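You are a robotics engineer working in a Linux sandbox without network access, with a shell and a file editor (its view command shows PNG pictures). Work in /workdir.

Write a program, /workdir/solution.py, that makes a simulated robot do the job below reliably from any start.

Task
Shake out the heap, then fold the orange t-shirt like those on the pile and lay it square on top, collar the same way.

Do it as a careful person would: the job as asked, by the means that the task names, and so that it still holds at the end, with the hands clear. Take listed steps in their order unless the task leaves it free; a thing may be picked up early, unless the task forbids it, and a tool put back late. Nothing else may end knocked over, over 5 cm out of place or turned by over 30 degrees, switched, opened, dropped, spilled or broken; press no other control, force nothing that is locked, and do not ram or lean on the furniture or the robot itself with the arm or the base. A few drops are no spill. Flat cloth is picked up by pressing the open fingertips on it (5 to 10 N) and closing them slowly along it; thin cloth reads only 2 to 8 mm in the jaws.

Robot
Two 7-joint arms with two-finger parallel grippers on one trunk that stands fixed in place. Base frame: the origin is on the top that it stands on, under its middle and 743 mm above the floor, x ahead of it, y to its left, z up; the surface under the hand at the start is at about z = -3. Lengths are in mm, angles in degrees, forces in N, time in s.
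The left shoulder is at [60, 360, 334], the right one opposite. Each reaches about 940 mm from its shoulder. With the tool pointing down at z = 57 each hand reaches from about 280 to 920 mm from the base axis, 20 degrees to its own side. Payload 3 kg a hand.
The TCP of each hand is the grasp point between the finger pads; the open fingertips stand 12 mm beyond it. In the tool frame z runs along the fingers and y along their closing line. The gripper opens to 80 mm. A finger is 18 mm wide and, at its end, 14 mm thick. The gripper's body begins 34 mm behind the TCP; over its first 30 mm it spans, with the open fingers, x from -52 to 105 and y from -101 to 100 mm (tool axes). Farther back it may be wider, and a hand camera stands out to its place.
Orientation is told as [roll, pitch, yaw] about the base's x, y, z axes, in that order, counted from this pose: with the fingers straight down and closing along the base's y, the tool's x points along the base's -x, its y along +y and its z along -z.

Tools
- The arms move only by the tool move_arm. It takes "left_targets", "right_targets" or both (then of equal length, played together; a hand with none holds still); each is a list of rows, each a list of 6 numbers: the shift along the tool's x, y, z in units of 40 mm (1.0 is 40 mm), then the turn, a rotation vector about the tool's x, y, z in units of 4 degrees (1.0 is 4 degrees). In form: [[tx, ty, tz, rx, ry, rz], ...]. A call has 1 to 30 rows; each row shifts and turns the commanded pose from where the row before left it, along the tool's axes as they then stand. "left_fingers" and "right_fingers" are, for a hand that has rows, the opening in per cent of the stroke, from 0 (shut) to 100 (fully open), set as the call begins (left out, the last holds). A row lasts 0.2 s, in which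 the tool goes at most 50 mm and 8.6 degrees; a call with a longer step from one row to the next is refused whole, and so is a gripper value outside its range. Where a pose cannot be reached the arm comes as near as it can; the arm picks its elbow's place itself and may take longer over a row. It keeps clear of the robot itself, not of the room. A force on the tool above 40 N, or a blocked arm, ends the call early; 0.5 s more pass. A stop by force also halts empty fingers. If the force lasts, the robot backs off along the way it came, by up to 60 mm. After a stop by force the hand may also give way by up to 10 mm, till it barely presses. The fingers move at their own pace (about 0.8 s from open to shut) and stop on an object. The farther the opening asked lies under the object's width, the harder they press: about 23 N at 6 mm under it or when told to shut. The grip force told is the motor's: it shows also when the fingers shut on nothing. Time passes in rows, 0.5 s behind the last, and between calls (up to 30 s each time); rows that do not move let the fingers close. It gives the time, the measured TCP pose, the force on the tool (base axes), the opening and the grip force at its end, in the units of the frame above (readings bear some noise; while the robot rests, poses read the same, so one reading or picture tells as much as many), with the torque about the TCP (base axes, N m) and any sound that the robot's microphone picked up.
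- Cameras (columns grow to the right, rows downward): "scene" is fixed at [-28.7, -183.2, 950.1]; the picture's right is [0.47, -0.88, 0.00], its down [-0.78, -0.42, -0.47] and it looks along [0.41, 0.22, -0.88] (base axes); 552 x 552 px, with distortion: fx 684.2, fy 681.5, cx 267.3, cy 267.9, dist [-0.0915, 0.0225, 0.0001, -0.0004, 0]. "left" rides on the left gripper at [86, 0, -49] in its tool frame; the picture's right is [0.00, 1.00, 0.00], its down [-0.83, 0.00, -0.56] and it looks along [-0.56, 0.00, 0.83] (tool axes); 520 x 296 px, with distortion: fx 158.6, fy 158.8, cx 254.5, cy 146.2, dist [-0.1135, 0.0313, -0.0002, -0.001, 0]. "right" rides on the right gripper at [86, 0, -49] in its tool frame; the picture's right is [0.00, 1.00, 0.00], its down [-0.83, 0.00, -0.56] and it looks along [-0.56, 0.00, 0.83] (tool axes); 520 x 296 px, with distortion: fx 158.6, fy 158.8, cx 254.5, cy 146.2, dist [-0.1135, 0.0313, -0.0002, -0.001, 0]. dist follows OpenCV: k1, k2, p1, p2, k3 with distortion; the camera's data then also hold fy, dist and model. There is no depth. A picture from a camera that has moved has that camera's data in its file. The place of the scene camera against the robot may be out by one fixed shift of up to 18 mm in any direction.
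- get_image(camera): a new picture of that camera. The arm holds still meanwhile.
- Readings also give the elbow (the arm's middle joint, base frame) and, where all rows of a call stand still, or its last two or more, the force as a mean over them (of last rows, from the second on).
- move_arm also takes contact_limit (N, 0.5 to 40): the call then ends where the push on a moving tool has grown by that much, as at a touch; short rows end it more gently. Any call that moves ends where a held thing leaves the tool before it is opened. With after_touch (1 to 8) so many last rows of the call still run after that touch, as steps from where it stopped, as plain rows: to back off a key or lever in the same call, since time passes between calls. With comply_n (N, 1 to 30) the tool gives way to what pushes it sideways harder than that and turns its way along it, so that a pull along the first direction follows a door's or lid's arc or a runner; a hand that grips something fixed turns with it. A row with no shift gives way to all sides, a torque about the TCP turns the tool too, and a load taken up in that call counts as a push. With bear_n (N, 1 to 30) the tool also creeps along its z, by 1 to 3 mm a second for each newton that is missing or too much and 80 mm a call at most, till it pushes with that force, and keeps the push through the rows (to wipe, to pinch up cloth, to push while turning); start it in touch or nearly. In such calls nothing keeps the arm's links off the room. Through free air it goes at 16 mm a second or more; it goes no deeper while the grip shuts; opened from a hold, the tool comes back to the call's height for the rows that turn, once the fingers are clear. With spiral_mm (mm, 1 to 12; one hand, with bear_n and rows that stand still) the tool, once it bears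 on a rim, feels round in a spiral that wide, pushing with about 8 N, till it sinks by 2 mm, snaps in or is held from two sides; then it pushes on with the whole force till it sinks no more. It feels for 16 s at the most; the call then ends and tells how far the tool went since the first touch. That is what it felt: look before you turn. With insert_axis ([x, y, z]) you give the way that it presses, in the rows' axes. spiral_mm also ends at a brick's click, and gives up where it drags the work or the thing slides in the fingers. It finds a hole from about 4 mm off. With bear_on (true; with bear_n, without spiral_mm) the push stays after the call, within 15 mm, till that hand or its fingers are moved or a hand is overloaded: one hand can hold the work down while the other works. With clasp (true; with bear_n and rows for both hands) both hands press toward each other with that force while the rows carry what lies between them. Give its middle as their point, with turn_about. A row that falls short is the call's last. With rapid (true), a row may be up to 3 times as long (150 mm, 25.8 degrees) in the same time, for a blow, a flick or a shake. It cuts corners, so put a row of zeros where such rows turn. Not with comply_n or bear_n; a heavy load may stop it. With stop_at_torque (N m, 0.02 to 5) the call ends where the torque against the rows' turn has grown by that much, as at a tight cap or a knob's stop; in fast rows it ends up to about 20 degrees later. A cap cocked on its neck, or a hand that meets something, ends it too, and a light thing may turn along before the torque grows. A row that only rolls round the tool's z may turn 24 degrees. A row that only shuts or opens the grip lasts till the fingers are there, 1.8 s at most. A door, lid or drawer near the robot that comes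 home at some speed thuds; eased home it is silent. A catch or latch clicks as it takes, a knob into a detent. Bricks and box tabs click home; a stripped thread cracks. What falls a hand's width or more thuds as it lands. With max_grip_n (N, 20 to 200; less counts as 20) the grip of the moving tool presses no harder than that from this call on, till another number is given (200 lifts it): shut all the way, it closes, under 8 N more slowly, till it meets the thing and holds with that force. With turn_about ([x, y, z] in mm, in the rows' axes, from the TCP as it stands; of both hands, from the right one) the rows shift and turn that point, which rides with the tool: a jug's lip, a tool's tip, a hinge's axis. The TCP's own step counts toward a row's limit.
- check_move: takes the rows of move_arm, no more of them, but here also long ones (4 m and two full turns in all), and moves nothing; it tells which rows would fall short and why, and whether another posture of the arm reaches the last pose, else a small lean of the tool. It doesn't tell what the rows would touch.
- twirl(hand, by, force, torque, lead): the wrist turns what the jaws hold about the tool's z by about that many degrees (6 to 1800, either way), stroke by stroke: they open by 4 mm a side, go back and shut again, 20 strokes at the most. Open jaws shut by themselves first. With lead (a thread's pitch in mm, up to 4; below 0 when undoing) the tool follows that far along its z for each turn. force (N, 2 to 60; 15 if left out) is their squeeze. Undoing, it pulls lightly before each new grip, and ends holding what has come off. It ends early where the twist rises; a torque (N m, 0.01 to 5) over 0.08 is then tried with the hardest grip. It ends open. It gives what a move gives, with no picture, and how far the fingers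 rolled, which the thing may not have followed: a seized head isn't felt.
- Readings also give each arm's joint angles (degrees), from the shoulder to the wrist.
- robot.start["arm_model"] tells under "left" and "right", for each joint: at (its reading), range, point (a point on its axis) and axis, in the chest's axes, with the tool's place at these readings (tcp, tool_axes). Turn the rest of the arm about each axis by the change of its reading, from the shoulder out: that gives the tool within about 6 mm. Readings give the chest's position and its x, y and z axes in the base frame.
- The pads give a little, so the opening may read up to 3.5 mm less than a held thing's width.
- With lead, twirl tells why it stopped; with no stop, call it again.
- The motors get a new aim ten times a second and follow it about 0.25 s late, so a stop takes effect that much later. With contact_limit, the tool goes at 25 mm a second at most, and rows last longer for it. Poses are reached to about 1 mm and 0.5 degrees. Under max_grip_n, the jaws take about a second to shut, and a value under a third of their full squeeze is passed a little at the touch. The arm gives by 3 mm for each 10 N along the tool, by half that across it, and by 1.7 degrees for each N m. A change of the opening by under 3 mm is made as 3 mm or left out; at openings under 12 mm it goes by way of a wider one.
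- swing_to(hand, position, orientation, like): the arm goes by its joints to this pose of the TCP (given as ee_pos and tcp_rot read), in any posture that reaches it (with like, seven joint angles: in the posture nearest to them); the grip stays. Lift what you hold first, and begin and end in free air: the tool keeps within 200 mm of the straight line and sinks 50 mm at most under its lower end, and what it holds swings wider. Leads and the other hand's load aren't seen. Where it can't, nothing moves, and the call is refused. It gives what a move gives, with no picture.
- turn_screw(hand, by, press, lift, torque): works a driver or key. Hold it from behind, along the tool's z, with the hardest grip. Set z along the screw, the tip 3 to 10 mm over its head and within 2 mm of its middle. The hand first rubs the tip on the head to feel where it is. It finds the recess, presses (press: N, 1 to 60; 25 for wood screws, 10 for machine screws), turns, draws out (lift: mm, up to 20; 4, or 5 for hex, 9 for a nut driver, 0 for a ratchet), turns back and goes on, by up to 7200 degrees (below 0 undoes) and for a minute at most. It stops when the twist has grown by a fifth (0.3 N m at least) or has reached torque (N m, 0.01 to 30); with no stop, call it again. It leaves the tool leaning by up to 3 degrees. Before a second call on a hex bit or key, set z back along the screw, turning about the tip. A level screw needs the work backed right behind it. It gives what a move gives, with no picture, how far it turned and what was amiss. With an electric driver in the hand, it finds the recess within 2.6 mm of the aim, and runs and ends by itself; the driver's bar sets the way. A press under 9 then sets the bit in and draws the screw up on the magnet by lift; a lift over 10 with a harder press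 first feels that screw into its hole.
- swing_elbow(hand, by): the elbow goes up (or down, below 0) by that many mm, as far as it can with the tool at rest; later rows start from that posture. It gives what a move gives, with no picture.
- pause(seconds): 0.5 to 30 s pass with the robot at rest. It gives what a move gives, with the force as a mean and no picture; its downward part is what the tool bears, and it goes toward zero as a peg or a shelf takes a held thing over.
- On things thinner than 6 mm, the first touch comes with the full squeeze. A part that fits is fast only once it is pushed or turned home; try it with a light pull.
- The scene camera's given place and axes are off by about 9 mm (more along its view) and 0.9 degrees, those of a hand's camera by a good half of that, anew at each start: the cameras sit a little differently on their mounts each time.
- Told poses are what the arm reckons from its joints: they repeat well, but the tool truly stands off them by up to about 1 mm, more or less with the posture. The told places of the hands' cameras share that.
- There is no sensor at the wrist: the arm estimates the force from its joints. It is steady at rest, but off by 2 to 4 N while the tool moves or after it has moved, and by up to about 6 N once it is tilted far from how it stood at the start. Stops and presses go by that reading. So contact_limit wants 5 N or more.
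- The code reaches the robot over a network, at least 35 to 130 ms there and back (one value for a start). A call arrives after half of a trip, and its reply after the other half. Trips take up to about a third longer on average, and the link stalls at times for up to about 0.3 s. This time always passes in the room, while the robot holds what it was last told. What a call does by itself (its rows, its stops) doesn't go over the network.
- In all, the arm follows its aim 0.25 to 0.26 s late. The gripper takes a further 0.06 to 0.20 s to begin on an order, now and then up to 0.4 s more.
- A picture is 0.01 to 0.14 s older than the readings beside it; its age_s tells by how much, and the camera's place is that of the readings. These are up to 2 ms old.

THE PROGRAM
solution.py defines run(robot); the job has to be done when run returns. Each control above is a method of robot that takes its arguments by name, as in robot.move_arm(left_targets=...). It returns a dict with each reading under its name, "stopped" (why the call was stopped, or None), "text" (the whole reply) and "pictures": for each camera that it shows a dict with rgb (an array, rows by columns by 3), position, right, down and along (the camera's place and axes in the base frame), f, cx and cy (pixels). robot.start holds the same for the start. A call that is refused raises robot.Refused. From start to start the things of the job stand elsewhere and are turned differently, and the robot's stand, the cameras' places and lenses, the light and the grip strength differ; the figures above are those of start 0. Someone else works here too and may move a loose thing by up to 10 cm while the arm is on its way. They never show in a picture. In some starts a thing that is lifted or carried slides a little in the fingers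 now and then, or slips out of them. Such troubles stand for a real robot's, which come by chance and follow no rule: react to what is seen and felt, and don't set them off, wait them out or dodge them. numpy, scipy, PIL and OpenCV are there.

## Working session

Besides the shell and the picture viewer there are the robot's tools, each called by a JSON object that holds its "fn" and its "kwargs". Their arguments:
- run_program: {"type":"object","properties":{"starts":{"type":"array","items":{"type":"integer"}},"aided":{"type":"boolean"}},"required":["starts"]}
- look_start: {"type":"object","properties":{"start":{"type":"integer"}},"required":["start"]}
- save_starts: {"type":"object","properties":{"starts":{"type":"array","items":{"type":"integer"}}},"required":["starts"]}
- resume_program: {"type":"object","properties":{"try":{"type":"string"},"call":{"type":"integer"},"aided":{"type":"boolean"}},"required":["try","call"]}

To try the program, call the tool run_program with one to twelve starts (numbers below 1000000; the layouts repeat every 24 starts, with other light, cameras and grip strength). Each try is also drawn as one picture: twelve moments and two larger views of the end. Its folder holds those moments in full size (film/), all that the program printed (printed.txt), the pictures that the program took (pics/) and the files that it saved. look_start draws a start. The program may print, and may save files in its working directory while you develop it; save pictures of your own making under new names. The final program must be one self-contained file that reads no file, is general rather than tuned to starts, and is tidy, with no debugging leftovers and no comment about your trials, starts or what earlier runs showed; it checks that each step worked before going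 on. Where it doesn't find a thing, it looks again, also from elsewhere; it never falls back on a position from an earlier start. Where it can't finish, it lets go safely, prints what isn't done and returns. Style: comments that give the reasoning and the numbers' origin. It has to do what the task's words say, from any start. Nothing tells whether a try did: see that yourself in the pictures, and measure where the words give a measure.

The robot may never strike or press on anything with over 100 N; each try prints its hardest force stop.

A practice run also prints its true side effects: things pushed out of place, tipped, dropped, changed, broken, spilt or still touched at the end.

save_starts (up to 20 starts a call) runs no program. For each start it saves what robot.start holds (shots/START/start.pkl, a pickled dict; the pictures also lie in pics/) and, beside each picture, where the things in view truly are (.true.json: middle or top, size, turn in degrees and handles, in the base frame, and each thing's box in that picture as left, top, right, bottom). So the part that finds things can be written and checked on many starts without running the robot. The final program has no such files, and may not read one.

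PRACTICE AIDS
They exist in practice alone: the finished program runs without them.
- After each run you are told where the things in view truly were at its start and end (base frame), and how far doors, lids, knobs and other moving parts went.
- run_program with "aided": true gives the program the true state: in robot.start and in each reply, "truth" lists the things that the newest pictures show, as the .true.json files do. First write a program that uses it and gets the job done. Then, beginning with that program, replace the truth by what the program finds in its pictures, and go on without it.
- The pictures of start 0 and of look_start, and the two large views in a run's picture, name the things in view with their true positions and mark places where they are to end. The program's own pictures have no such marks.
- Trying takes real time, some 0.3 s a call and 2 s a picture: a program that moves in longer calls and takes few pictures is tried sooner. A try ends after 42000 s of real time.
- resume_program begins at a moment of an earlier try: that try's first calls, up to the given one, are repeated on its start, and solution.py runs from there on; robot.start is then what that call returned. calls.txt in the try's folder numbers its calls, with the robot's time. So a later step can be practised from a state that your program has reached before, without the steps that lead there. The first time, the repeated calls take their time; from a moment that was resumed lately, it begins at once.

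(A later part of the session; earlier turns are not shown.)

```bash
cd /workdir && cat src/40_plan.py
```

```text
# ---------------------------------------------------------------- where there is room

# Plans count heights from the table. A "hold" is a pair of poses, left and right of a heading;
# a "place" is a frame as [x, y, angle]; a "merit" is the least room that is left, in mm.
AMPLE = 30                        # more room than this is no better
FINGER_SPAN = 56                  # between the middles of the fingers, opened for a pinch
ON_TABLE = FINGERTIP + 2          # the TCP's height in a pinch
STEP_OFF = 35                     # opening fingers step ahead, or the rear one pushes the cloth back
ROBOT_FEET = (box(-100, 135, 275, 445), box(-100, 135, -445, -275), 52 * heading(np.arange(0, 360, 30)))
FOOT_PLATES = (box(-110, 160, 260, 460), box(-110, 160, -460, -260))      # thin: cloth may lie on them


def hold(points, z, angle, tilt=0):
    """Poses for two hands at points to the left and right of a heading, closing along it.

    The cameras point away from each other. A positive tilt points the fingertips ahead.
    """
    sides = np.array([1, -1])
    z, angle, tilt = (np.asarray(v, float)[..., None] for v in (z, angle, tilt))
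    span = norm(np.diff(points, axis=-2))
    # Hands that are close lean apart, to make room for the wrists.
    return pose(points, z, angle - 90 * sides, np.interp(span, (0, 1, 170, 270), (0, -13, -13, 0)), tilt * sides)


def pinch_at(left, right):
    """A series of one hold, on the table, closing across the line between its points."""
    points = np.array([left, right], float)
    return hold(points, ON_TABLE, angle_of(points[0] - points[1]) - 90)[None]


def abreast(middle, angle, span):
    half = left_of(heading(angle)) * np.asarray(span)[..., None] / 2
    return np.stack([middle + half, middle - half], -2)


def in_places(local, places):
    """Points or poses of a local frame in the base frame, for each place of that frame."""
    places = places.reshape(places.shape[:-1] + (1,) * (local.ndim - 1) + (3,))
    ahead = heading(places[..., 2])
    xy = places[..., :2] + local[..., :1] * ahead + local[..., 1:2] * left_of(ahead)
    if local.shape[-1] == 2:
        return xy
    return pose(xy, local[..., 2], local[..., 3] + places[..., 2], local[..., 4], local[..., 5])


def ranked(plans, least_score):
    return sorted([plan for plan in plans if plan[0] > least_score], key=lambda plan: -plan[0])


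def probes_of(outline):
    edge = outline_points(outline, 30)
    return np.vstack([outline, edge, (edge[::2] + edge.mean(0)) / 2])


def best_places(rate, fresh):
    """Search about the given places for the best ones at each heading; gives their merits too."""
    dice = np.random.default_rng(0)
    places, merits = np.zeros((0, 3)), np.zeros(0)
    for spread in (30, 15, 8, 0):
        places, merits = np.vstack([places, fresh]), np.append(merits, rate(fresh))
        order, sector = np.argsort(-merits), places[:, 2] % 360 // 10
        keep = np.concatenate([order[sector[order] == k][:6] for k in range(36)])
        keep = keep[merits[keep] > merits.max() - 70]
        places, merits = places[keep], merits[keep]
        fresh = dice.choice(places, 600) + spread * dice.normal(size=(600, 3)) * [1, 1, 0.3]
    return places, merits


class Room:
    """Where on the table cloth can lie and be pinched."""

    def __init__(self, table, pile):
        grid = self.grid = Grid(table.origin, 790, 8)
        on_table = depth_in_box(table.to_local(grid.xy), TABLE_SIZE)
        from_robot = -grid.depth_in(grid.fill(*ROBOT_FEET))
        from_things = np.minimum(from_robot, -grid.depth_in(grid.fill(pile.to_base(PILE_OUTLINE))))
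        self.pile, self.before_pile = pile, pile.moved((PILE_SIZE[0] + 55, 0))
        self.on_table, self.from_robot = on_table, from_robot
        # The open shirt stays before the mast: it doesn't fit between that and an arm's foot.
        self.for_cloth = np.float32(np.min([AMPLE * (1 + on_table / OVERHANG), 1.5 * from_things, grid.xy[..., 0] + 20], 0))
        self.for_packet = np.minimum(on_table + OVERHANG / 2, from_robot)
        # No lean of the hand makes room for a fingertip, so that counts double.
        self.for_finger = 2 * np.min([on_table - 6, from_things - 18, -grid.depth_in(grid.fill(*FOOT_PLATES)) - 10], 0)

    def fingers(self, poses):
        return self.grid.sample(self.for_finger, abreast(poses[..., :2], poses[..., 3], FINGER_SPAN)).min(-1)

    def grip(self, cloth, point, depth):
        """The place nearest to a point that lies so deep in the cloth, with room to pinch."""
        places = cloth.grid.xy[cloth.depth >= min(depth, cloth.depth.max())]
        cramped = np.maximum(0.8 * FINGER_SPAN - self.grid.sample(self.for_finger, places), 0)
        return places[(norm(places - point) + cramped).argmin()]

    def floor(self, xy):
        return PILE_HEIGHT * (depth_in_box(self.pile.to_local(xy), PILE_SIZE) > -15)

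    def over_pile(self, poses):
        """How far a hand's body keeps from the pile. Heights are better known, so they count more."""
        corners = underside(poses)
        beside = -depth_in_box(self.pile.to_local(corners[..., :2]), PILE_SIZE) - 30
        top = PILE_HEIGHT + np.interp(poses[..., 2:3], (25, 60), (2, PACKET_THICKNESS))
        return np.maximum(beside, 4 * (corners[..., 2] - top)).min(-1)

    def keeps_off(self, way):
        """Whether the hand stays off the pile, and its fingertips off any edge."""
        return self.over_pile(way).min() > -12 and (way[0, 2] > PILE_HEIGHT or self.fingers(way[0]) > -22)

    def margin(self, ways):
        *own, between = clearances(ways)      # the hands can still lean away from each other
        return least([*own, np.maximum(between, between / 2), *map(self.over_pile, ways.values())])

    def roomier(self, hand, way, may_turn):
        """A hand's way with its camera on the side on which it has more room."""
        options = leaned(hand, unwound(hand, np.array([way, turned_round(way)])))
        room = least(own_clearances(*arm_shape(hand, options)) + [self.over_pile(options)])
        turn = may_turn & (np.minimum(room[1], AMPLE) > room[0] + 5)
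        return np.where(turn[..., None, None], options[1], options[0])

    def manned(self, holds):
        """The ways for each choice of hands that could go through a series of holds.

        Holds whose two points coincide are for one hand. Hands that are close together have no
        room for a camera between them.
        """
        span = norm(holds[..., 0, :2] - holds[..., 1, :2]).min(-1)
        crews = (HANDS, HANDS[::-1]) if span.any() else (HANDS[:1], HANDS[1:])
        return [{hand: self.roomier(hand, holds[..., side, :], (span == 0) | (span > 290))
                 for side, hand in enumerate(crew)} for crew in crews]

    def lying(self, outline, places):
        return self.grid.sample(self.for_cloth, in_places(probes_of(outline), places)).min(-1)

    def holding(self, holds, places):
        holds = in_places(holds, places)
        reach = np.max([self.margin(ways) for ways in self.manned(holds)], axis=0)
        return np.minimum(self.fingers(holds[..., 0, :, :]).min(-1), reach)

    def places(self, outline, later):
        """The best places to lay an outline in; later(places) rates what is to be done there."""
        grid, angles, rooms = self.grid, np.arange(0, 360, 10), []
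        for angle in angles:
            cells = np.int32(np.round(Frame((0, 0), angle).to_base(probes_of(outline)) / grid.cell))
            kernel = np.zeros((2 * abs(cells).max() + 1,) * 2, np.uint8)
            kernel[tuple(cells.T + abs(cells).max())] = 1
            rooms.append(cv2.erode(self.for_cloth, kernel, borderValue=-999))
        turn, row, column = np.nonzero(rooms > np.minimum(np.max(rooms) - 50, 0))
        roomy = np.random.default_rng(0).permutation(np.column_stack([grid.xy[row, column], angles[turn]]))

        def rate(places):
            merits = np.minimum([self.lying(outline, places), later(places)], AMPLE)
            return 0.8 * merits.min(0) + 0.2 * merits.max(0)

        return best_places(rate, roomy[:1500])


def descend(misses, start, lowest, highest):
    """Least squares by damped Newton steps, for a function that rates many trials at once."""
    best, units, stalls = start[None], np.eye(len(start)), 0
    for _ in range(40):
        # Where two clearances are equally tight, only a wide probe shows the way between them.
        here, probe = misses(best)[0], (0.3, 2, 7)[stalls]
        slopes = (misses(best + probe * units) - (misses(best - probe * units) if stalls else here)) / (probe * (1 + bool(stalls)))
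        slopes[(np.clip(best - slopes @ here, lowest, highest) == best)[0]] = 0
        steps = [np.linalg.solve(slopes @ slopes.T + damping * units, slopes @ here) for damping in np.logspace(-4, 1, 11)]
        trials = np.clip(best - steps, lowest, highest)
        costs = norm(misses(trials))
        if costs.min() < norm(here) - 0.05:
            best, stalls = trials[[costs.argmin()]], 0
        elif (stalls := stalls + 1) > 2 or norm(here) < 4:
            break
    return best


def eased(room, course, numbers=(), wanted=AMPLE / 2):
    """A scored plan whose hands lean and turn a little, so that the arms have the room wanted.

    course(numbers) gives the ways and the costs of those numbers; each number is given as
    (first guess, lowest, highest).
    """
    guess, lowest, highest = np.reshape(numbers, (-1, 3)).T
    course = functools.lru_cache(course)
    first, _ = course(tuple(guess))
    plain = np.array(list(first.values()))
    # An arm that reaches past the mast to the other side has to stay before it, and leans that way.
    passing = [hand for hand, way in first.items() if way[0, 0] > 0 > SIDE[hand] * room.pile.origin[1]]
    leans = np.array([(through_gap if hand in passing else leaned)(hand, way) - way for hand, way in first.items()])[..., 3:]
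    # Where the hand presses, both fingertips have to be down and to close the right way.
    presses = plain[..., 2] - room.floor(plain[..., :2]) < ON_TABLE + 7
    prices = np.where(presses[..., None], (1 / 4, 1 / 16, 0), (1 / 12, 1 / 16, 1 / 16))
    leans[prices == 0] = 0

    def leaning(trials):
        ways, costs = zip(*(course(tuple(trial[:len(guess)])) for trial in trials))
        ways = np.array([list(each.values()) for each in ways])
        tilts = trials[:, len(guess):].reshape(-1, *leans.shape)
        ways[..., 3:] += tilts
        return dict(zip(first, np.swapaxes(ways, 0, 1))), [np.array(costs), tilts * prices, np.diff(tilts, axis=2) / 16]

    def shortfalls(trials):
        ways, costs = leaning(trials)
        ways = {hand: along_way(way, np.arange(3 * way.shape[1] - 2) / 3) for hand, way in ways.items()}
        rooms = [clearance - wanted for clearance in clearances(ways)]
        for hand, way in ways.items():
            rooms += [room.over_pile(way), 4 * (underside(way)[..., 2].min(-1) - PACKET_THICKNESS)]
            if hand in passing:
                rooms.append(8 * (SIDE[hand] * bearing(hand, elbow_and_wrist(hand, way)[1]) + 100))
        costs += [np.minimum(left, 0) / 2 for left in np.broadcast_arrays(*rooms)]
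        return np.hstack([cost.reshape(len(cost), -1) for cost in costs])

    best = descend(shortfalls, np.append(guess, leans), np.append(lowest, np.where(prices, -80, 0)),
                   np.append(highest, np.where(prices, 80, 0)))
    log('eased', round(-norm(shortfalls(best))[0]), best[0, :len(guess)], list(first), abs(best)[0, len(guess):].reshape(-1, 3).max(0), why(room, part(leaning(best)[0], 0)))
    return -norm(shortfalls(best))[0], part(leaning(best)[0], 0)


# ---------------------------------------------------------------- plans for shaking out

DRAG = 40                         # hanging cloth is dragged so far as it is laid, to draw it out
HANGING = 6                       # the pose of a lay's way at which the cloth hangs free
NEARLY_FLAT = 0.8 * FLAT.area
DIAGONAL = 545                    # from a grip at a cuff to the hem's far corner


def lay_plans(room, points, angle, middle, length, width, places, merits, lead=0):
    """Scored ways that take the cloth up at one or two points, let it hang and lay it down.

    A place is where the hands let go, a width apart, and the heading on which they get there.
    The left point leads: it hangs so much higher and is laid so much farther; the right one lags.
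    """
    start = points.mean(0)
    hang = places[:, :2] - (length + DRAG) * heading(places[:, 2])
    # It is first peeled up toward its own middle, so that it isn't dragged over anything.
    carried = np.array([0, 0, 0, 0.25, 0.5, 0.75, 1, 1, 1, 1, 1, 1, 1])
    laid = np.array([0, 0.5, 0.85, 1, 1 + STEP_OFF / (length + DRAG)])
    xy = (start + middle) / 2 + carried[:, None] * (hang - (start + middle) / 2)[:, None]
    xy[:, :2] = start
    xy[:, -5:] += laid[:, None] * (places[:, :2] - hang)[:, None]
    top = length + PILE_HEIGHT + 25
    z = [ON_TABLE, 55, *top * np.array([0.55, 0.8, 0.95, 1, 1, 1]), *np.interp(laid, (0, 1), (length + 15, 23))]
    spans = np.where(np.arange(len(z)) <= HANGING, norm(points[0] - points[-1]), width)
    plans = []
    for turn in ((places[:, 2] - angle) % 360 - extra for extra in (0, 360)):
        angles = angle + carried * turn[:, None]
        holds = hold(abreast(xy, angles, spans), z, angles)
        holds[:, 3:-2, :, 2] += lead * MIRROR
        holds[:, -2:, :, :2] += lead * MIRROR[:, None] * heading(angles[:, -2:, None])
        for ways in room.manned(holds):
            at_pinch = min(room.margin(part(ways, np.s_[0, :1])), *room.fingers(holds[0, 0]))
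            if at_pinch > -30:
                reach = room.margin({hand: way[:, 2:] for hand, way in ways.items()})
                scores = np.minimum(merits, reach + 5) + np.minimum(np.maximum(merits, reach), 0) + min(at_pinch, 10) - abs(turn) / 20
                plans += [(scores[k], {hand: way[k] for hand, way in ways.items()})
                          for k in np.argsort(-scores)[:3] if reach[k] > -50]
    return plans


def plans_by_tip(room, cloth, tips):
    """Hung from one point, the shirt is drawn into a strip whose far end is a corner."""
    places = room.places(box(-DIAGONAL, 20, -100, 100), lambda places: np.min(
        [room.holding(pinch_at((0, 0), (-490, y)), places) for y in (-70, 70)], axis=0))
    for tip in tips:
        yield [(score - abs(askew) / 2, ways) for askew in (0, -45, 45, 90) for score, ways in
               lay_plans(room, room.grip(cloth, tip, 16)[None], angle_of(tip - cloth.middle) + 90 + askew,
                         cloth.middle, DIAGONAL - 15, 0, *places)]


def plans_by_ends(room, cloth):
    """Drawn taut between two corners, the shirt hangs flat but for one fold."""
    points = np.array([room.grip(cloth, end, 14) for end in cloth.ends()])
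    # The other corners then lie about 330 behind the hands and 120 to 160 from the middle.
    half = np.array([[10, 290], [-150, 270], [-340, 165]])
    next_grips = [((0, 260), (-315, 120)), ((0, -260), (-315, -120)), ((-325, 160), (-325, -160))]
< truncated lines 273-310 >
...points, grips, toward)
            hands = Frame(lying.mean(0), turn)
            lead, half = hands.to_local(lying[0])
            places = np.column_stack([in_places(hands.origin, frames), frames[:, 2] + turn])
            plans += [(score - cost - 50 * (flips != front_up), ways) for score, ways in
                      lay_plans(room, pair, angle_of(pair[0] - pair[1]) - 90, cloth.middle,
                                -hands.to_local(FLAT.outline)[:, 0].min(), 2 * half + 20, places, merits, lead)]
    return plans


SPOTS = np.array([spot * (1, side) for spot in (HEM, (CUFF + CUFF_LOW) / 2, NECK + (10, 0)) for side in (1, -1)])
SLIGHT_LACK = np.repeat([18, 22, 11], 2)      # at these spots; a pleat below the neck would end up on top
GROSS_LACK = np.repeat([140, 55, 80], 2)      # more than this is a fold, which no stroke draws out


def lack_at_spots(cloth, frame):
    """How far the flat shirt falls short at the hem's corners, the cuffs and, counted from the hem, the neck."""
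    spots = SPOTS.copy()
    for neck in spots[-2:]:
        neck[0] += min(cloth.edge_from(frame, (200, neck[1]), (-1, 0))[0], 15)
    return cloth.lack(frame.to_base(spots))


def stroke_plans(room, cloth, frame, spot, lack):
    """One hand presses near the cloth's edge and draws it outward to a spot, by a little more than it lacks."""
    outward = unit(spot - FLAT.middle)
    edge = cloth.edge_from(frame, FLAT.middle, outward)
    start, angle = room.grip(cloth, frame.to_base(edge - 32 * outward), 22), frame.angle + angle_of(outward)
    plans = []
    for share, across in itertools.product((1, 0.7, 0.4), (90, 0)):
        xy = start + np.outer([0, share * min(lack + 10, 80)], heading(angle))
        holds = hold(abreast(xy, 0, 0), ON_TABLE, [angle + across] * 2)
        if room.fingers(holds).min() > -22:
            plans += [(min(room.margin(ways), 0) + 30 * share + across / 30, ways) for ways in room.manned(holds)]
    return plans


# ---------------------------------------------------------------- plans for folding

SIDE_GRIPS = np.array([[22, HEM[1]], [340, 255]])     # the hem's corner and the cuff
DROP = 14                         # lower fingertips would drag the cloth that they sweep over
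SIDE_BITE, END_BITE = 24, 30      # the inner finger comes down so far in from the cloth's edge
BESIDE = 10                       # and the outer one so far beside it


def fold_holds(edges, creases, angle, bite, drops):
    """Holds that take two points of the cloth's edge over a crease, toward a heading.

    The fingertips let go at the heights drops, and sweep on to unroll what they have pinched.
    """
    ahead = heading(angle)
    order = np.argsort(-edges @ left_of(ahead))
    radius = ((creases - edges) @ ahead - bite / 4)[order]
    swung = np.array([0, 0, 0.85, 1.15, 1.85, 2, 2])[:, None]
    along = np.maximum(swung * radius, bite)
    along[0] = (bite - BESIDE) / 2
    along[-1] += bite + 22
    # Tilted ahead, the outer finger reaches the table beside the cloth and gets under its edge.
    holds = hold(edges[order] + along[..., None] * ahead, FINGERTIP, angle, [EDGE_TILT, 5, 0, -5, -10, 0, 5])
    # The path is lower than a circle, so that the flap stays slack and doesn't lift the rest.
    holds[..., 2] += np.take(drops, order) + 0.8 * (1 - abs(swung - 1)) * (radius - bite / 2) + 3 * (swung < 2)
    holds[0, :, 2] = ON_TABLE + 2
    return holds


def side_holds(side, edges, bite):
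    """Toward the hem the crease slants inward, and the hem's corner goes square across it."""
    holds = fold_holds(edges, np.outer((HEM_CREASE + 3, CREASE + TOP), (0, side)), -90 * side, bite, (DROP, DROP + 3))
    at_hem = holds[:, holds[0, :, 0].argmin()]
    at_hem[:, 0] += abs(at_hem[:, 1] - at_hem[0, 1]) * SLANT
    return holds
TOP, SLANT = 0, 0.12


def side_fold(side, cloth, frame, bite):
    return side_holds(side, np.array([cloth.edge_from(frame, (x, 0), (0, side)) for x in SIDE_GRIPS[:, 0]]), bite)


def end_fold(cloth, frame, bite):
    """The collar's half goes over the rest; the crease takes up about 15 mm of it."""
    beside_neck = [cloth.edge_from(frame, (385, 0), (0, side)) - (0, 18 * side) for side in (1, -1)]
    edges = np.array([cloth.edge_from(frame, point, (1, 0)) for point in beside_neck])
    return fold_holds(edges, (frame.to_local(cloth.edge)[:, 0].max() - PILE_SIZE[0] - 15, 0), 180, bite, (DROP + 8,) * 2)


def side_fold_merits(room, places):
    return np.array([room.holding(side_holds(side, SIDE_GRIPS * (1, side), SIDE_BITE)[::2], places) for side in (1, -1)])


def slide_plans(room, frame, outline, press, later, lead):
    """Scored ways that press on the cloth and slide it, to where later(places) is good enough.

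    Cloth that reaches far from the fingers can only be pulled, in the direction lead.
    """
    middle, body = outline.mean(0), np.clip(outline, (-np.inf, -CREASE), (np.inf, CREASE))
    here, shares = frame.place, np.linspace(0, 1, 7)[:, None]

    def paths(places):
        """The cloth turns about its middle."""
        steps = here + shares * (places - here)[:, None]
        middles = in_places(middle, steps)
        steps[..., :2] += middles[:, :1] + shares * (middles[:, -1:] - middles[:, :1]) - middles
        return steps

    def rate(places):
        merits = [later(places), room.lying(outline, paths(places)[:, 2:]).min(-1) + 15,
                  AMPLE + 2 * room.grid.sample(room.on_table, in_places(body, places)).min(-1),
                  room.holding(press, places), np.full(len(places), AMPLE)]
        moves = frame.to_local(in_places(outline, places)) - outline
        if lead is not None:
            merits.append((moves @ lead - 0.7 * abs(moves @ left_of(lead))).min(-1) + AMPLE)
        return np.min(merits, axis=0) - norm(moves).mean(-1) / 12

    dice = np.random.default_rng(0)
    by_pile = frame.moved(*frame.offset_of(room.before_pile)).place
    places = np.vstack([dice.normal(about, spread, (400, 3)) for about, spread in (
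        (here, (30, 30, 8)), (here, (90, 90, 25)), (here, (150, 150, 100)), (by_pile, (30, 30, 8)))])
    places[:, :2] += in_places(middle, here * (0, 0, 1)) - in_places(middle, places * (0, 0, 1))
    places, merits = best_places(rate, places)
    plans = []
    for ways in room.manned(in_places(press[0], paths(places))):
        scores = merits + 2 * np.minimum(room.margin(ways), 0)
        plans += [(scores[k], {hand: way[k] for hand, way in ways.items()}) for k in np.argsort(-scores)[:3]]
    return plans


# ---------------------------------------------------------------- plans for stacking

# The folded shirt, the "packet", is always held at its folded edge, where no layer can escape.
ON_PILE = PILE_HEIGHT + FINGERTIP + 14        # the TCP's height as it lets go over the pile
# Laying it, a hand goes through these distances from the pile's folded edge and heights, from
# where the hanging end first touches; the cloth then neither slides nor bunches.
LAYING = np.array([(236, PILE_HEIGHT + 229), (152, PILE_HEIGHT + 150), (50, PILE_HEIGHT + 50), (18, ON_PILE)], float)
OVER_PILE = 5                     # the pose of a carry's way at which the packet hangs by the pile
SPREAD = 97                       # the mean distance of its weight from its middle


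def folded_edge(ys, inward):
    return np.array([[inward - PILE_SIZE[0] / 2, y] for y in ys])


def misplacement(packet, pile):
    """How far the packet's worst edge lies from the pile's."""
    return abs(pile.to_local(packet.to_base(PACKET.outline)) - PACKET.outline).max()


def carry_course(room, packet, hands, turned, numbers):
    """Two hands hang the packet from its corners and lay it on the pile, collar first.

    Where the farther arm can't follow, its hand may let go at some height, and the packet may be
    laid short, on an arc, to be dragged on afterwards. A turned hand has its camera inward.
    """
    *detour, swerve, lift, short, bend, height = numbers
    arc = short / 160 * np.degrees(bend / 100)
    axle = 2 * SPREAD ** 2 / PILE_SIZE[0]         # a dragged packet follows like a trailer
    goal = room.pile.moved((axle, 0) + short * heading(arc / 2), arc).moved((-axle, 0))
    top, floor = LAYING[0, 1] + 45, room.floor(packet.to_base(folded_edge([0], END_BITE)[0]))
    lifting = np.array([((END_BITE - BESIDE) / 2, floor + ON_TABLE + 6), (END_BITE, floor + 42), (140, floor + 184), (160, top)])
    laying = np.vstack([(LAYING[0, 0], top + lift / 2), LAYING, LAYING[-1] + (-STEP_OFF, 6)])
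    middles = np.vstack([frame.to_base(folded_edge([0], x)) for frame, steps in ((packet, lifting), (goal, laying)) for x, _ in steps])
    middles = np.insert(middles, 4, middles[3:5].mean(0) + detour, axis=0)
    turn = wrap(goal.angle - packet.angle)
    angles = packet.angle + 180 + np.array([0] * 4 + [turn / 2 + swerve] + [turn] * 6)
    spans = 2 * (CREASE - 17) + 5 * (np.arange(len(angles)) > 1)        # the hands part to keep the edge taut
    holds = hold(abreast(middles, angles, spans), [*lifting[:, 1], top + lift, *laying[:, 1]], angles,
                 [-EDGE_TILT, -5, 0, 0, 0, 0, 0, 0, -5, -15, -15])
    far = np.argmax([norm(room.pile.origin - SHOULDER[hand][:2]) for hand in hands])
    last = np.interp(ON_PILE + height, *LAYING[::-1, ::-1].T) - max(STEP_OFF - 2 * height, 0), ON_PILE + height
    behind, above = np.maximum(last - laying, 0).T
    # The hand that stays behind comes inward, or the cloth between the hands would be torn from them.
    inward = spans[-1] - np.sqrt(spans[-1] ** 2 - behind ** 2 - above ** 2)
    inward[-1] = inward[-2]
    holds[OVER_PILE:, far, :3] += np.column_stack([np.outer(behind, goal.x) + np.outer(inward, MIRROR[far] * goal.y), above])
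    ways = {hand: unwound(hand, turned_round(way) if about else way) for hand, way, about in zip(hands, np.swapaxes(holds, 0, 1), turned)}
    # The hanging packet has to pass the mast and the arms' feet, and to find room where it lands.
    sides = abreast(middles[[3, 4, 5, 7]], angles[[3, 4, 5, 7]], PILE_SIZE[1])
    swept = ndimage.zoom(sides, (4, 2, 1), order=1, mode="nearest").reshape(-1, 2)
    rooms = room.grid.sample(room.from_robot, swept) - 20, room.grid.sample(room.for_packet, goal.to_base(PACKET.edge[::3]))
    return ways, np.concatenate([np.minimum(np.concatenate(rooms), 0) / 5, np.array([*detour, 2 * swerve, lift]) / 60,
                                 [short / 8, bend / 25, height / 6]])


def carry_plans(room, packet, wanted, least_score):
    """The best few scored ways for the carry, worked out from several first guesses."""
    plans = []
    for (height, short), turned, hands in itertools.product(
            ((0, 0), (70, 0), (70, 80), (70, 160)), ((0, 0), (0, 1), (1, 0)), (HANDS, HANDS[::-1])):
        numbers = [(0, -300, 300), (0, -300, 300), (0, -80, 80), (120 if height else 10, 0, 200), (short, 0, 180),
                   (0, -50, 50), (height, 0, 85)]
        course = functools.partial(carry_course, room, packet, hands, turned)
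        ways, _ = course(np.array(numbers)[:, 0])
        crossed = (ways["left"] - ways["right"])[[0, OVER_PILE], 1].min() < -110
        if not crossed and least(clearances({hand: leaned(hand, way[:1]) for hand, way in ways.items()})) > -25:
            plans.append(eased(room, course, numbers, wanted))
            if plans[-1][0] > -6:
                break
    return ranked(plans, least_score)[:4]


def dragged(packet, grip, path):
    """The packet's frames as a point of it is drawn along a path; it turns freely about that point."""
    frames = [packet]
    for step, point in zip(np.diff(path, axis=0), path[1:]):
        lever = frames[-1].to_base(grip) - frames[-1].origin
        turn = np.degrees(step @ left_of(lever) / (lever @ lever + SPREAD ** 2))
        frames.append(Frame(point, frames[-1].angle + turn).moved(-grip))
    return frames


def drag_plans(room, packet):
    """One hand drags the packet onto the pile by that point of its folded edge that squares it best."""
    pile, shares = room.pile, np.linspace(0, 1, 9)
    drags = []
    for grip, bow in itertools.product(folded_edge(range(-80, 81, 20), END_BITE / 2), np.linspace(-0.3, 0.3, 21)):
        start, end = packet.to_base(grip), pile.to_base(grip)
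        path = start + np.outer(shares, end - start) + np.outer(bow * np.sin(np.pi * shares), left_of(end - start))
        frames = dragged(packet, grip, path)
        off = misplacement(frames[-1], pile)
        # Cloth can't be pushed, and a packet that meets the pile askew would shove it.
        if (off < min(0.7 * misplacement(packet, pile), 30) and (end - start) @ unit(start - packet.origin) > -4
                and all(abs(wrap(frame.angle - pile.angle)) < 30 for frame in frames)
                and room.grid.sample(room.from_robot, path[:5]).min() > CREASE - 25 - abs(grip[1])):
            drags.append((off + abs(grip[1]) * norm(end - start) / 400 + 10 * abs(bow), path))
    if not drags:
        return []
    _, path = min(drags, key=lambda drag: drag[0])
    distance = norm(path[-1] - path[0])
    # Held lower, the drooping corners would catch on the pile's edge and push it along.
    heights = ON_PILE + np.minimum(np.where(shares < 0.5, 1 / 3, 0.7 * (1 - shares)) * distance, LIFT)
    return pull_plans(room, path, heights, packet.angle, pile.angle)
LIFT = 50


def pull_plans(room, path, heights, first, last):
    """One hand pinches an edge of the packet and takes it along a path; first and last point inward from that edge."""
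    floor = room.floor(path[0])
    xy = np.vstack([path[0] + np.outer((-BESIDE / 2, END_BITE / 2), heading(first)), path, path[-1] - STEP_OFF * heading(last)])
    angles = first + 180 + np.array([0, 0, *np.linspace(0, 1, len(path)), 1]) * wrap(last - first)
    holds = hold(abreast(xy, angles, 0), [floor + ON_TABLE + 6, floor + 30, *heights, ON_PILE + 6], angles,
                 [-EDGE_TILT, -5] + [0] * (len(path) - 1) + [-10, -10])
    return [(room.margin(ways), ways) for ways in room.manned(holds)]


def tug_plans(room, cloth, packet):
    """One hand draws that corner of the folded edge outward which lies farthest within the pile's."""
    pile = room.pile
    outline = pile.to_local(cloth.edge)
    outward = np.array([(-1, 1), (-1, -1)])
    corners = outline[(outline @ outward.T).argmax(0)]
    # A packet that is shorter than the pile is to lack as much at either end.
    length = np.clip(outline[:, 0].max() - corners[:, 0].mean(), 224, PILE_SIZE[0])
    lacks = np.maximum((length / 2 - 5, CREASE - 6) - corners * outward, 0)
    side = norm(lacks).argmax()
    log('TUG', corners.ravel(), lacks.ravel())
    if norm(lacks[side]) < 13:
        return []
    start = Frame(pile.to_base(corners[side]), packet.angle).to_base(-outward[side] * (END_BITE / 2 - 3, 17))
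    path = start + np.outer((0, 0.5, 1), pile.to_base(lacks[side] * outward[side]) - pile.origin)
    return pull_plans(room, path, ON_PILE + np.array([8, 12, 0]), packet.angle, pile.angle)
```

```bash
cd /workdir && sed -n 268,315p src/40_plan.py
```

```text
    """Drawn taut between two corners, the shirt hangs flat but for one fold."""
    points = np.array([room.grip(cloth, end, 14) for end in cloth.ends()])
    # The other corners then lie about 330 behind the hands and 120 to 160 from the middle.
    half = np.array([[10, 290], [-150, 270], [-340, 165]])
    next_grips = [((0, 260), (-315, 120)), ((0, -260), (-315, -120)), ((-325, 160), (-325, -160))]
    places = room.places(np.vstack([half, half[::-1] * MIRROR]), lambda places: np.min(
        [room.holding(pinch_at(*pair), places) for pair in next_grips], axis=0))
    return [plan for pair in (points, points[::-1]) for plan in
            lay_plans(room, pair, angle_of(pair[0] - pair[1]) - 90, cloth.middle, 320, DIAGONAL, *places)]


# Corners with the direction in which they jut out, and pairs of them that the whole shirt can
# hang from, with the heading on which it is then laid and a cost: from the shoulders, the sleeves
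# flop over. From a cuff it hangs with the hem nearly plumb, or the hem would fall into a pleat.
CORNERS = {"hem": (HEM, heading(140)), "cuff": (CUFF, heading(80)), "shoulder": (SHOULDER_SEAM - (-4, 14), heading(20))}
EDGES = ((("hem", -1), ("hem", 1), 180, 0), (("shoulder", 1), ("shoulder", -1), 0, 45),
         (("hem", 1), ("cuff", 1), 95, 0), (("cuff", -1), ("hem", -1), -95, 0))


def plans_by_edge(room, cloth, lie, held):
    """Hung from both ends of an edge, the shirt comes to lie flat; it is to lie on its front."""
    def later(places):
        sides = np.minimum(side_fold_merits(room, places), AMPLE)
        again = room.holding(pinch_at(HEM - (-18, 18), (HEM - (-18, 18)) * MIRROR), places)
        return np.maximum(sides.max(0) + np.clip(sides.min(0), -80, 0) / 8, np.minimum(again, 0) - 30)

    frames, merits = room.places(FLAT.outline, later)
    front_up = cloth.shows_print() == (lie.past_fold(PRINT) < 0)
    plans = []
    for *ends, toward, cost in EDGES:
        corners, outward = np.stack([np.array(CORNERS[name]) * (1, side) for name, side in ends], 1)
        grips = corners - 24 * outward
        # Where the cloth lies doubled, a pinch catches both parts. A small flap is taken at its crease.
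        doubled = (lie.overlap(grips) > -15) & (abs(lie.past_fold(grips)) > 25)
        if doubled.any() and cloth.area < NEARLY_FLAT:
            continue
        tips, aims = (np.where(doubled[:, None], lie.frame.to_base(local), lie.place(local)) for local in (corners, grips))
        points = np.array([room.grip(cloth, cloth.corner(tip, unit(tip - aim)) + aim - tip, 14) for tip, aim in zip(tips, aims)])
        cost += np.maximum(norm(points - aims) - 15, 0).sum() / 3
        # The grip that left the shirt like this would do so again.
        cost += 40 * all(any(norm(point - before) < 90 for before in held) for point in points)
        for flips in (False, True):
            pair, lying, turn = (points[::-1], grips[::-1] * MIRROR, -toward) if flips else (points, grips, toward)
            hands = Frame(lying.mean(0), turn)
            lead, half = hands.to_local(lying[0])
            places = np.column_stack([in_places(hands.origin, frames), frames[:, 2] + turn])
            plans += [(score - cost - 50 * (flips != front_up), ways) for score, ways in
                      lay_plans(room, pair, angle_of(pair[0] - pair[1]) - 90, cloth.middle,
```

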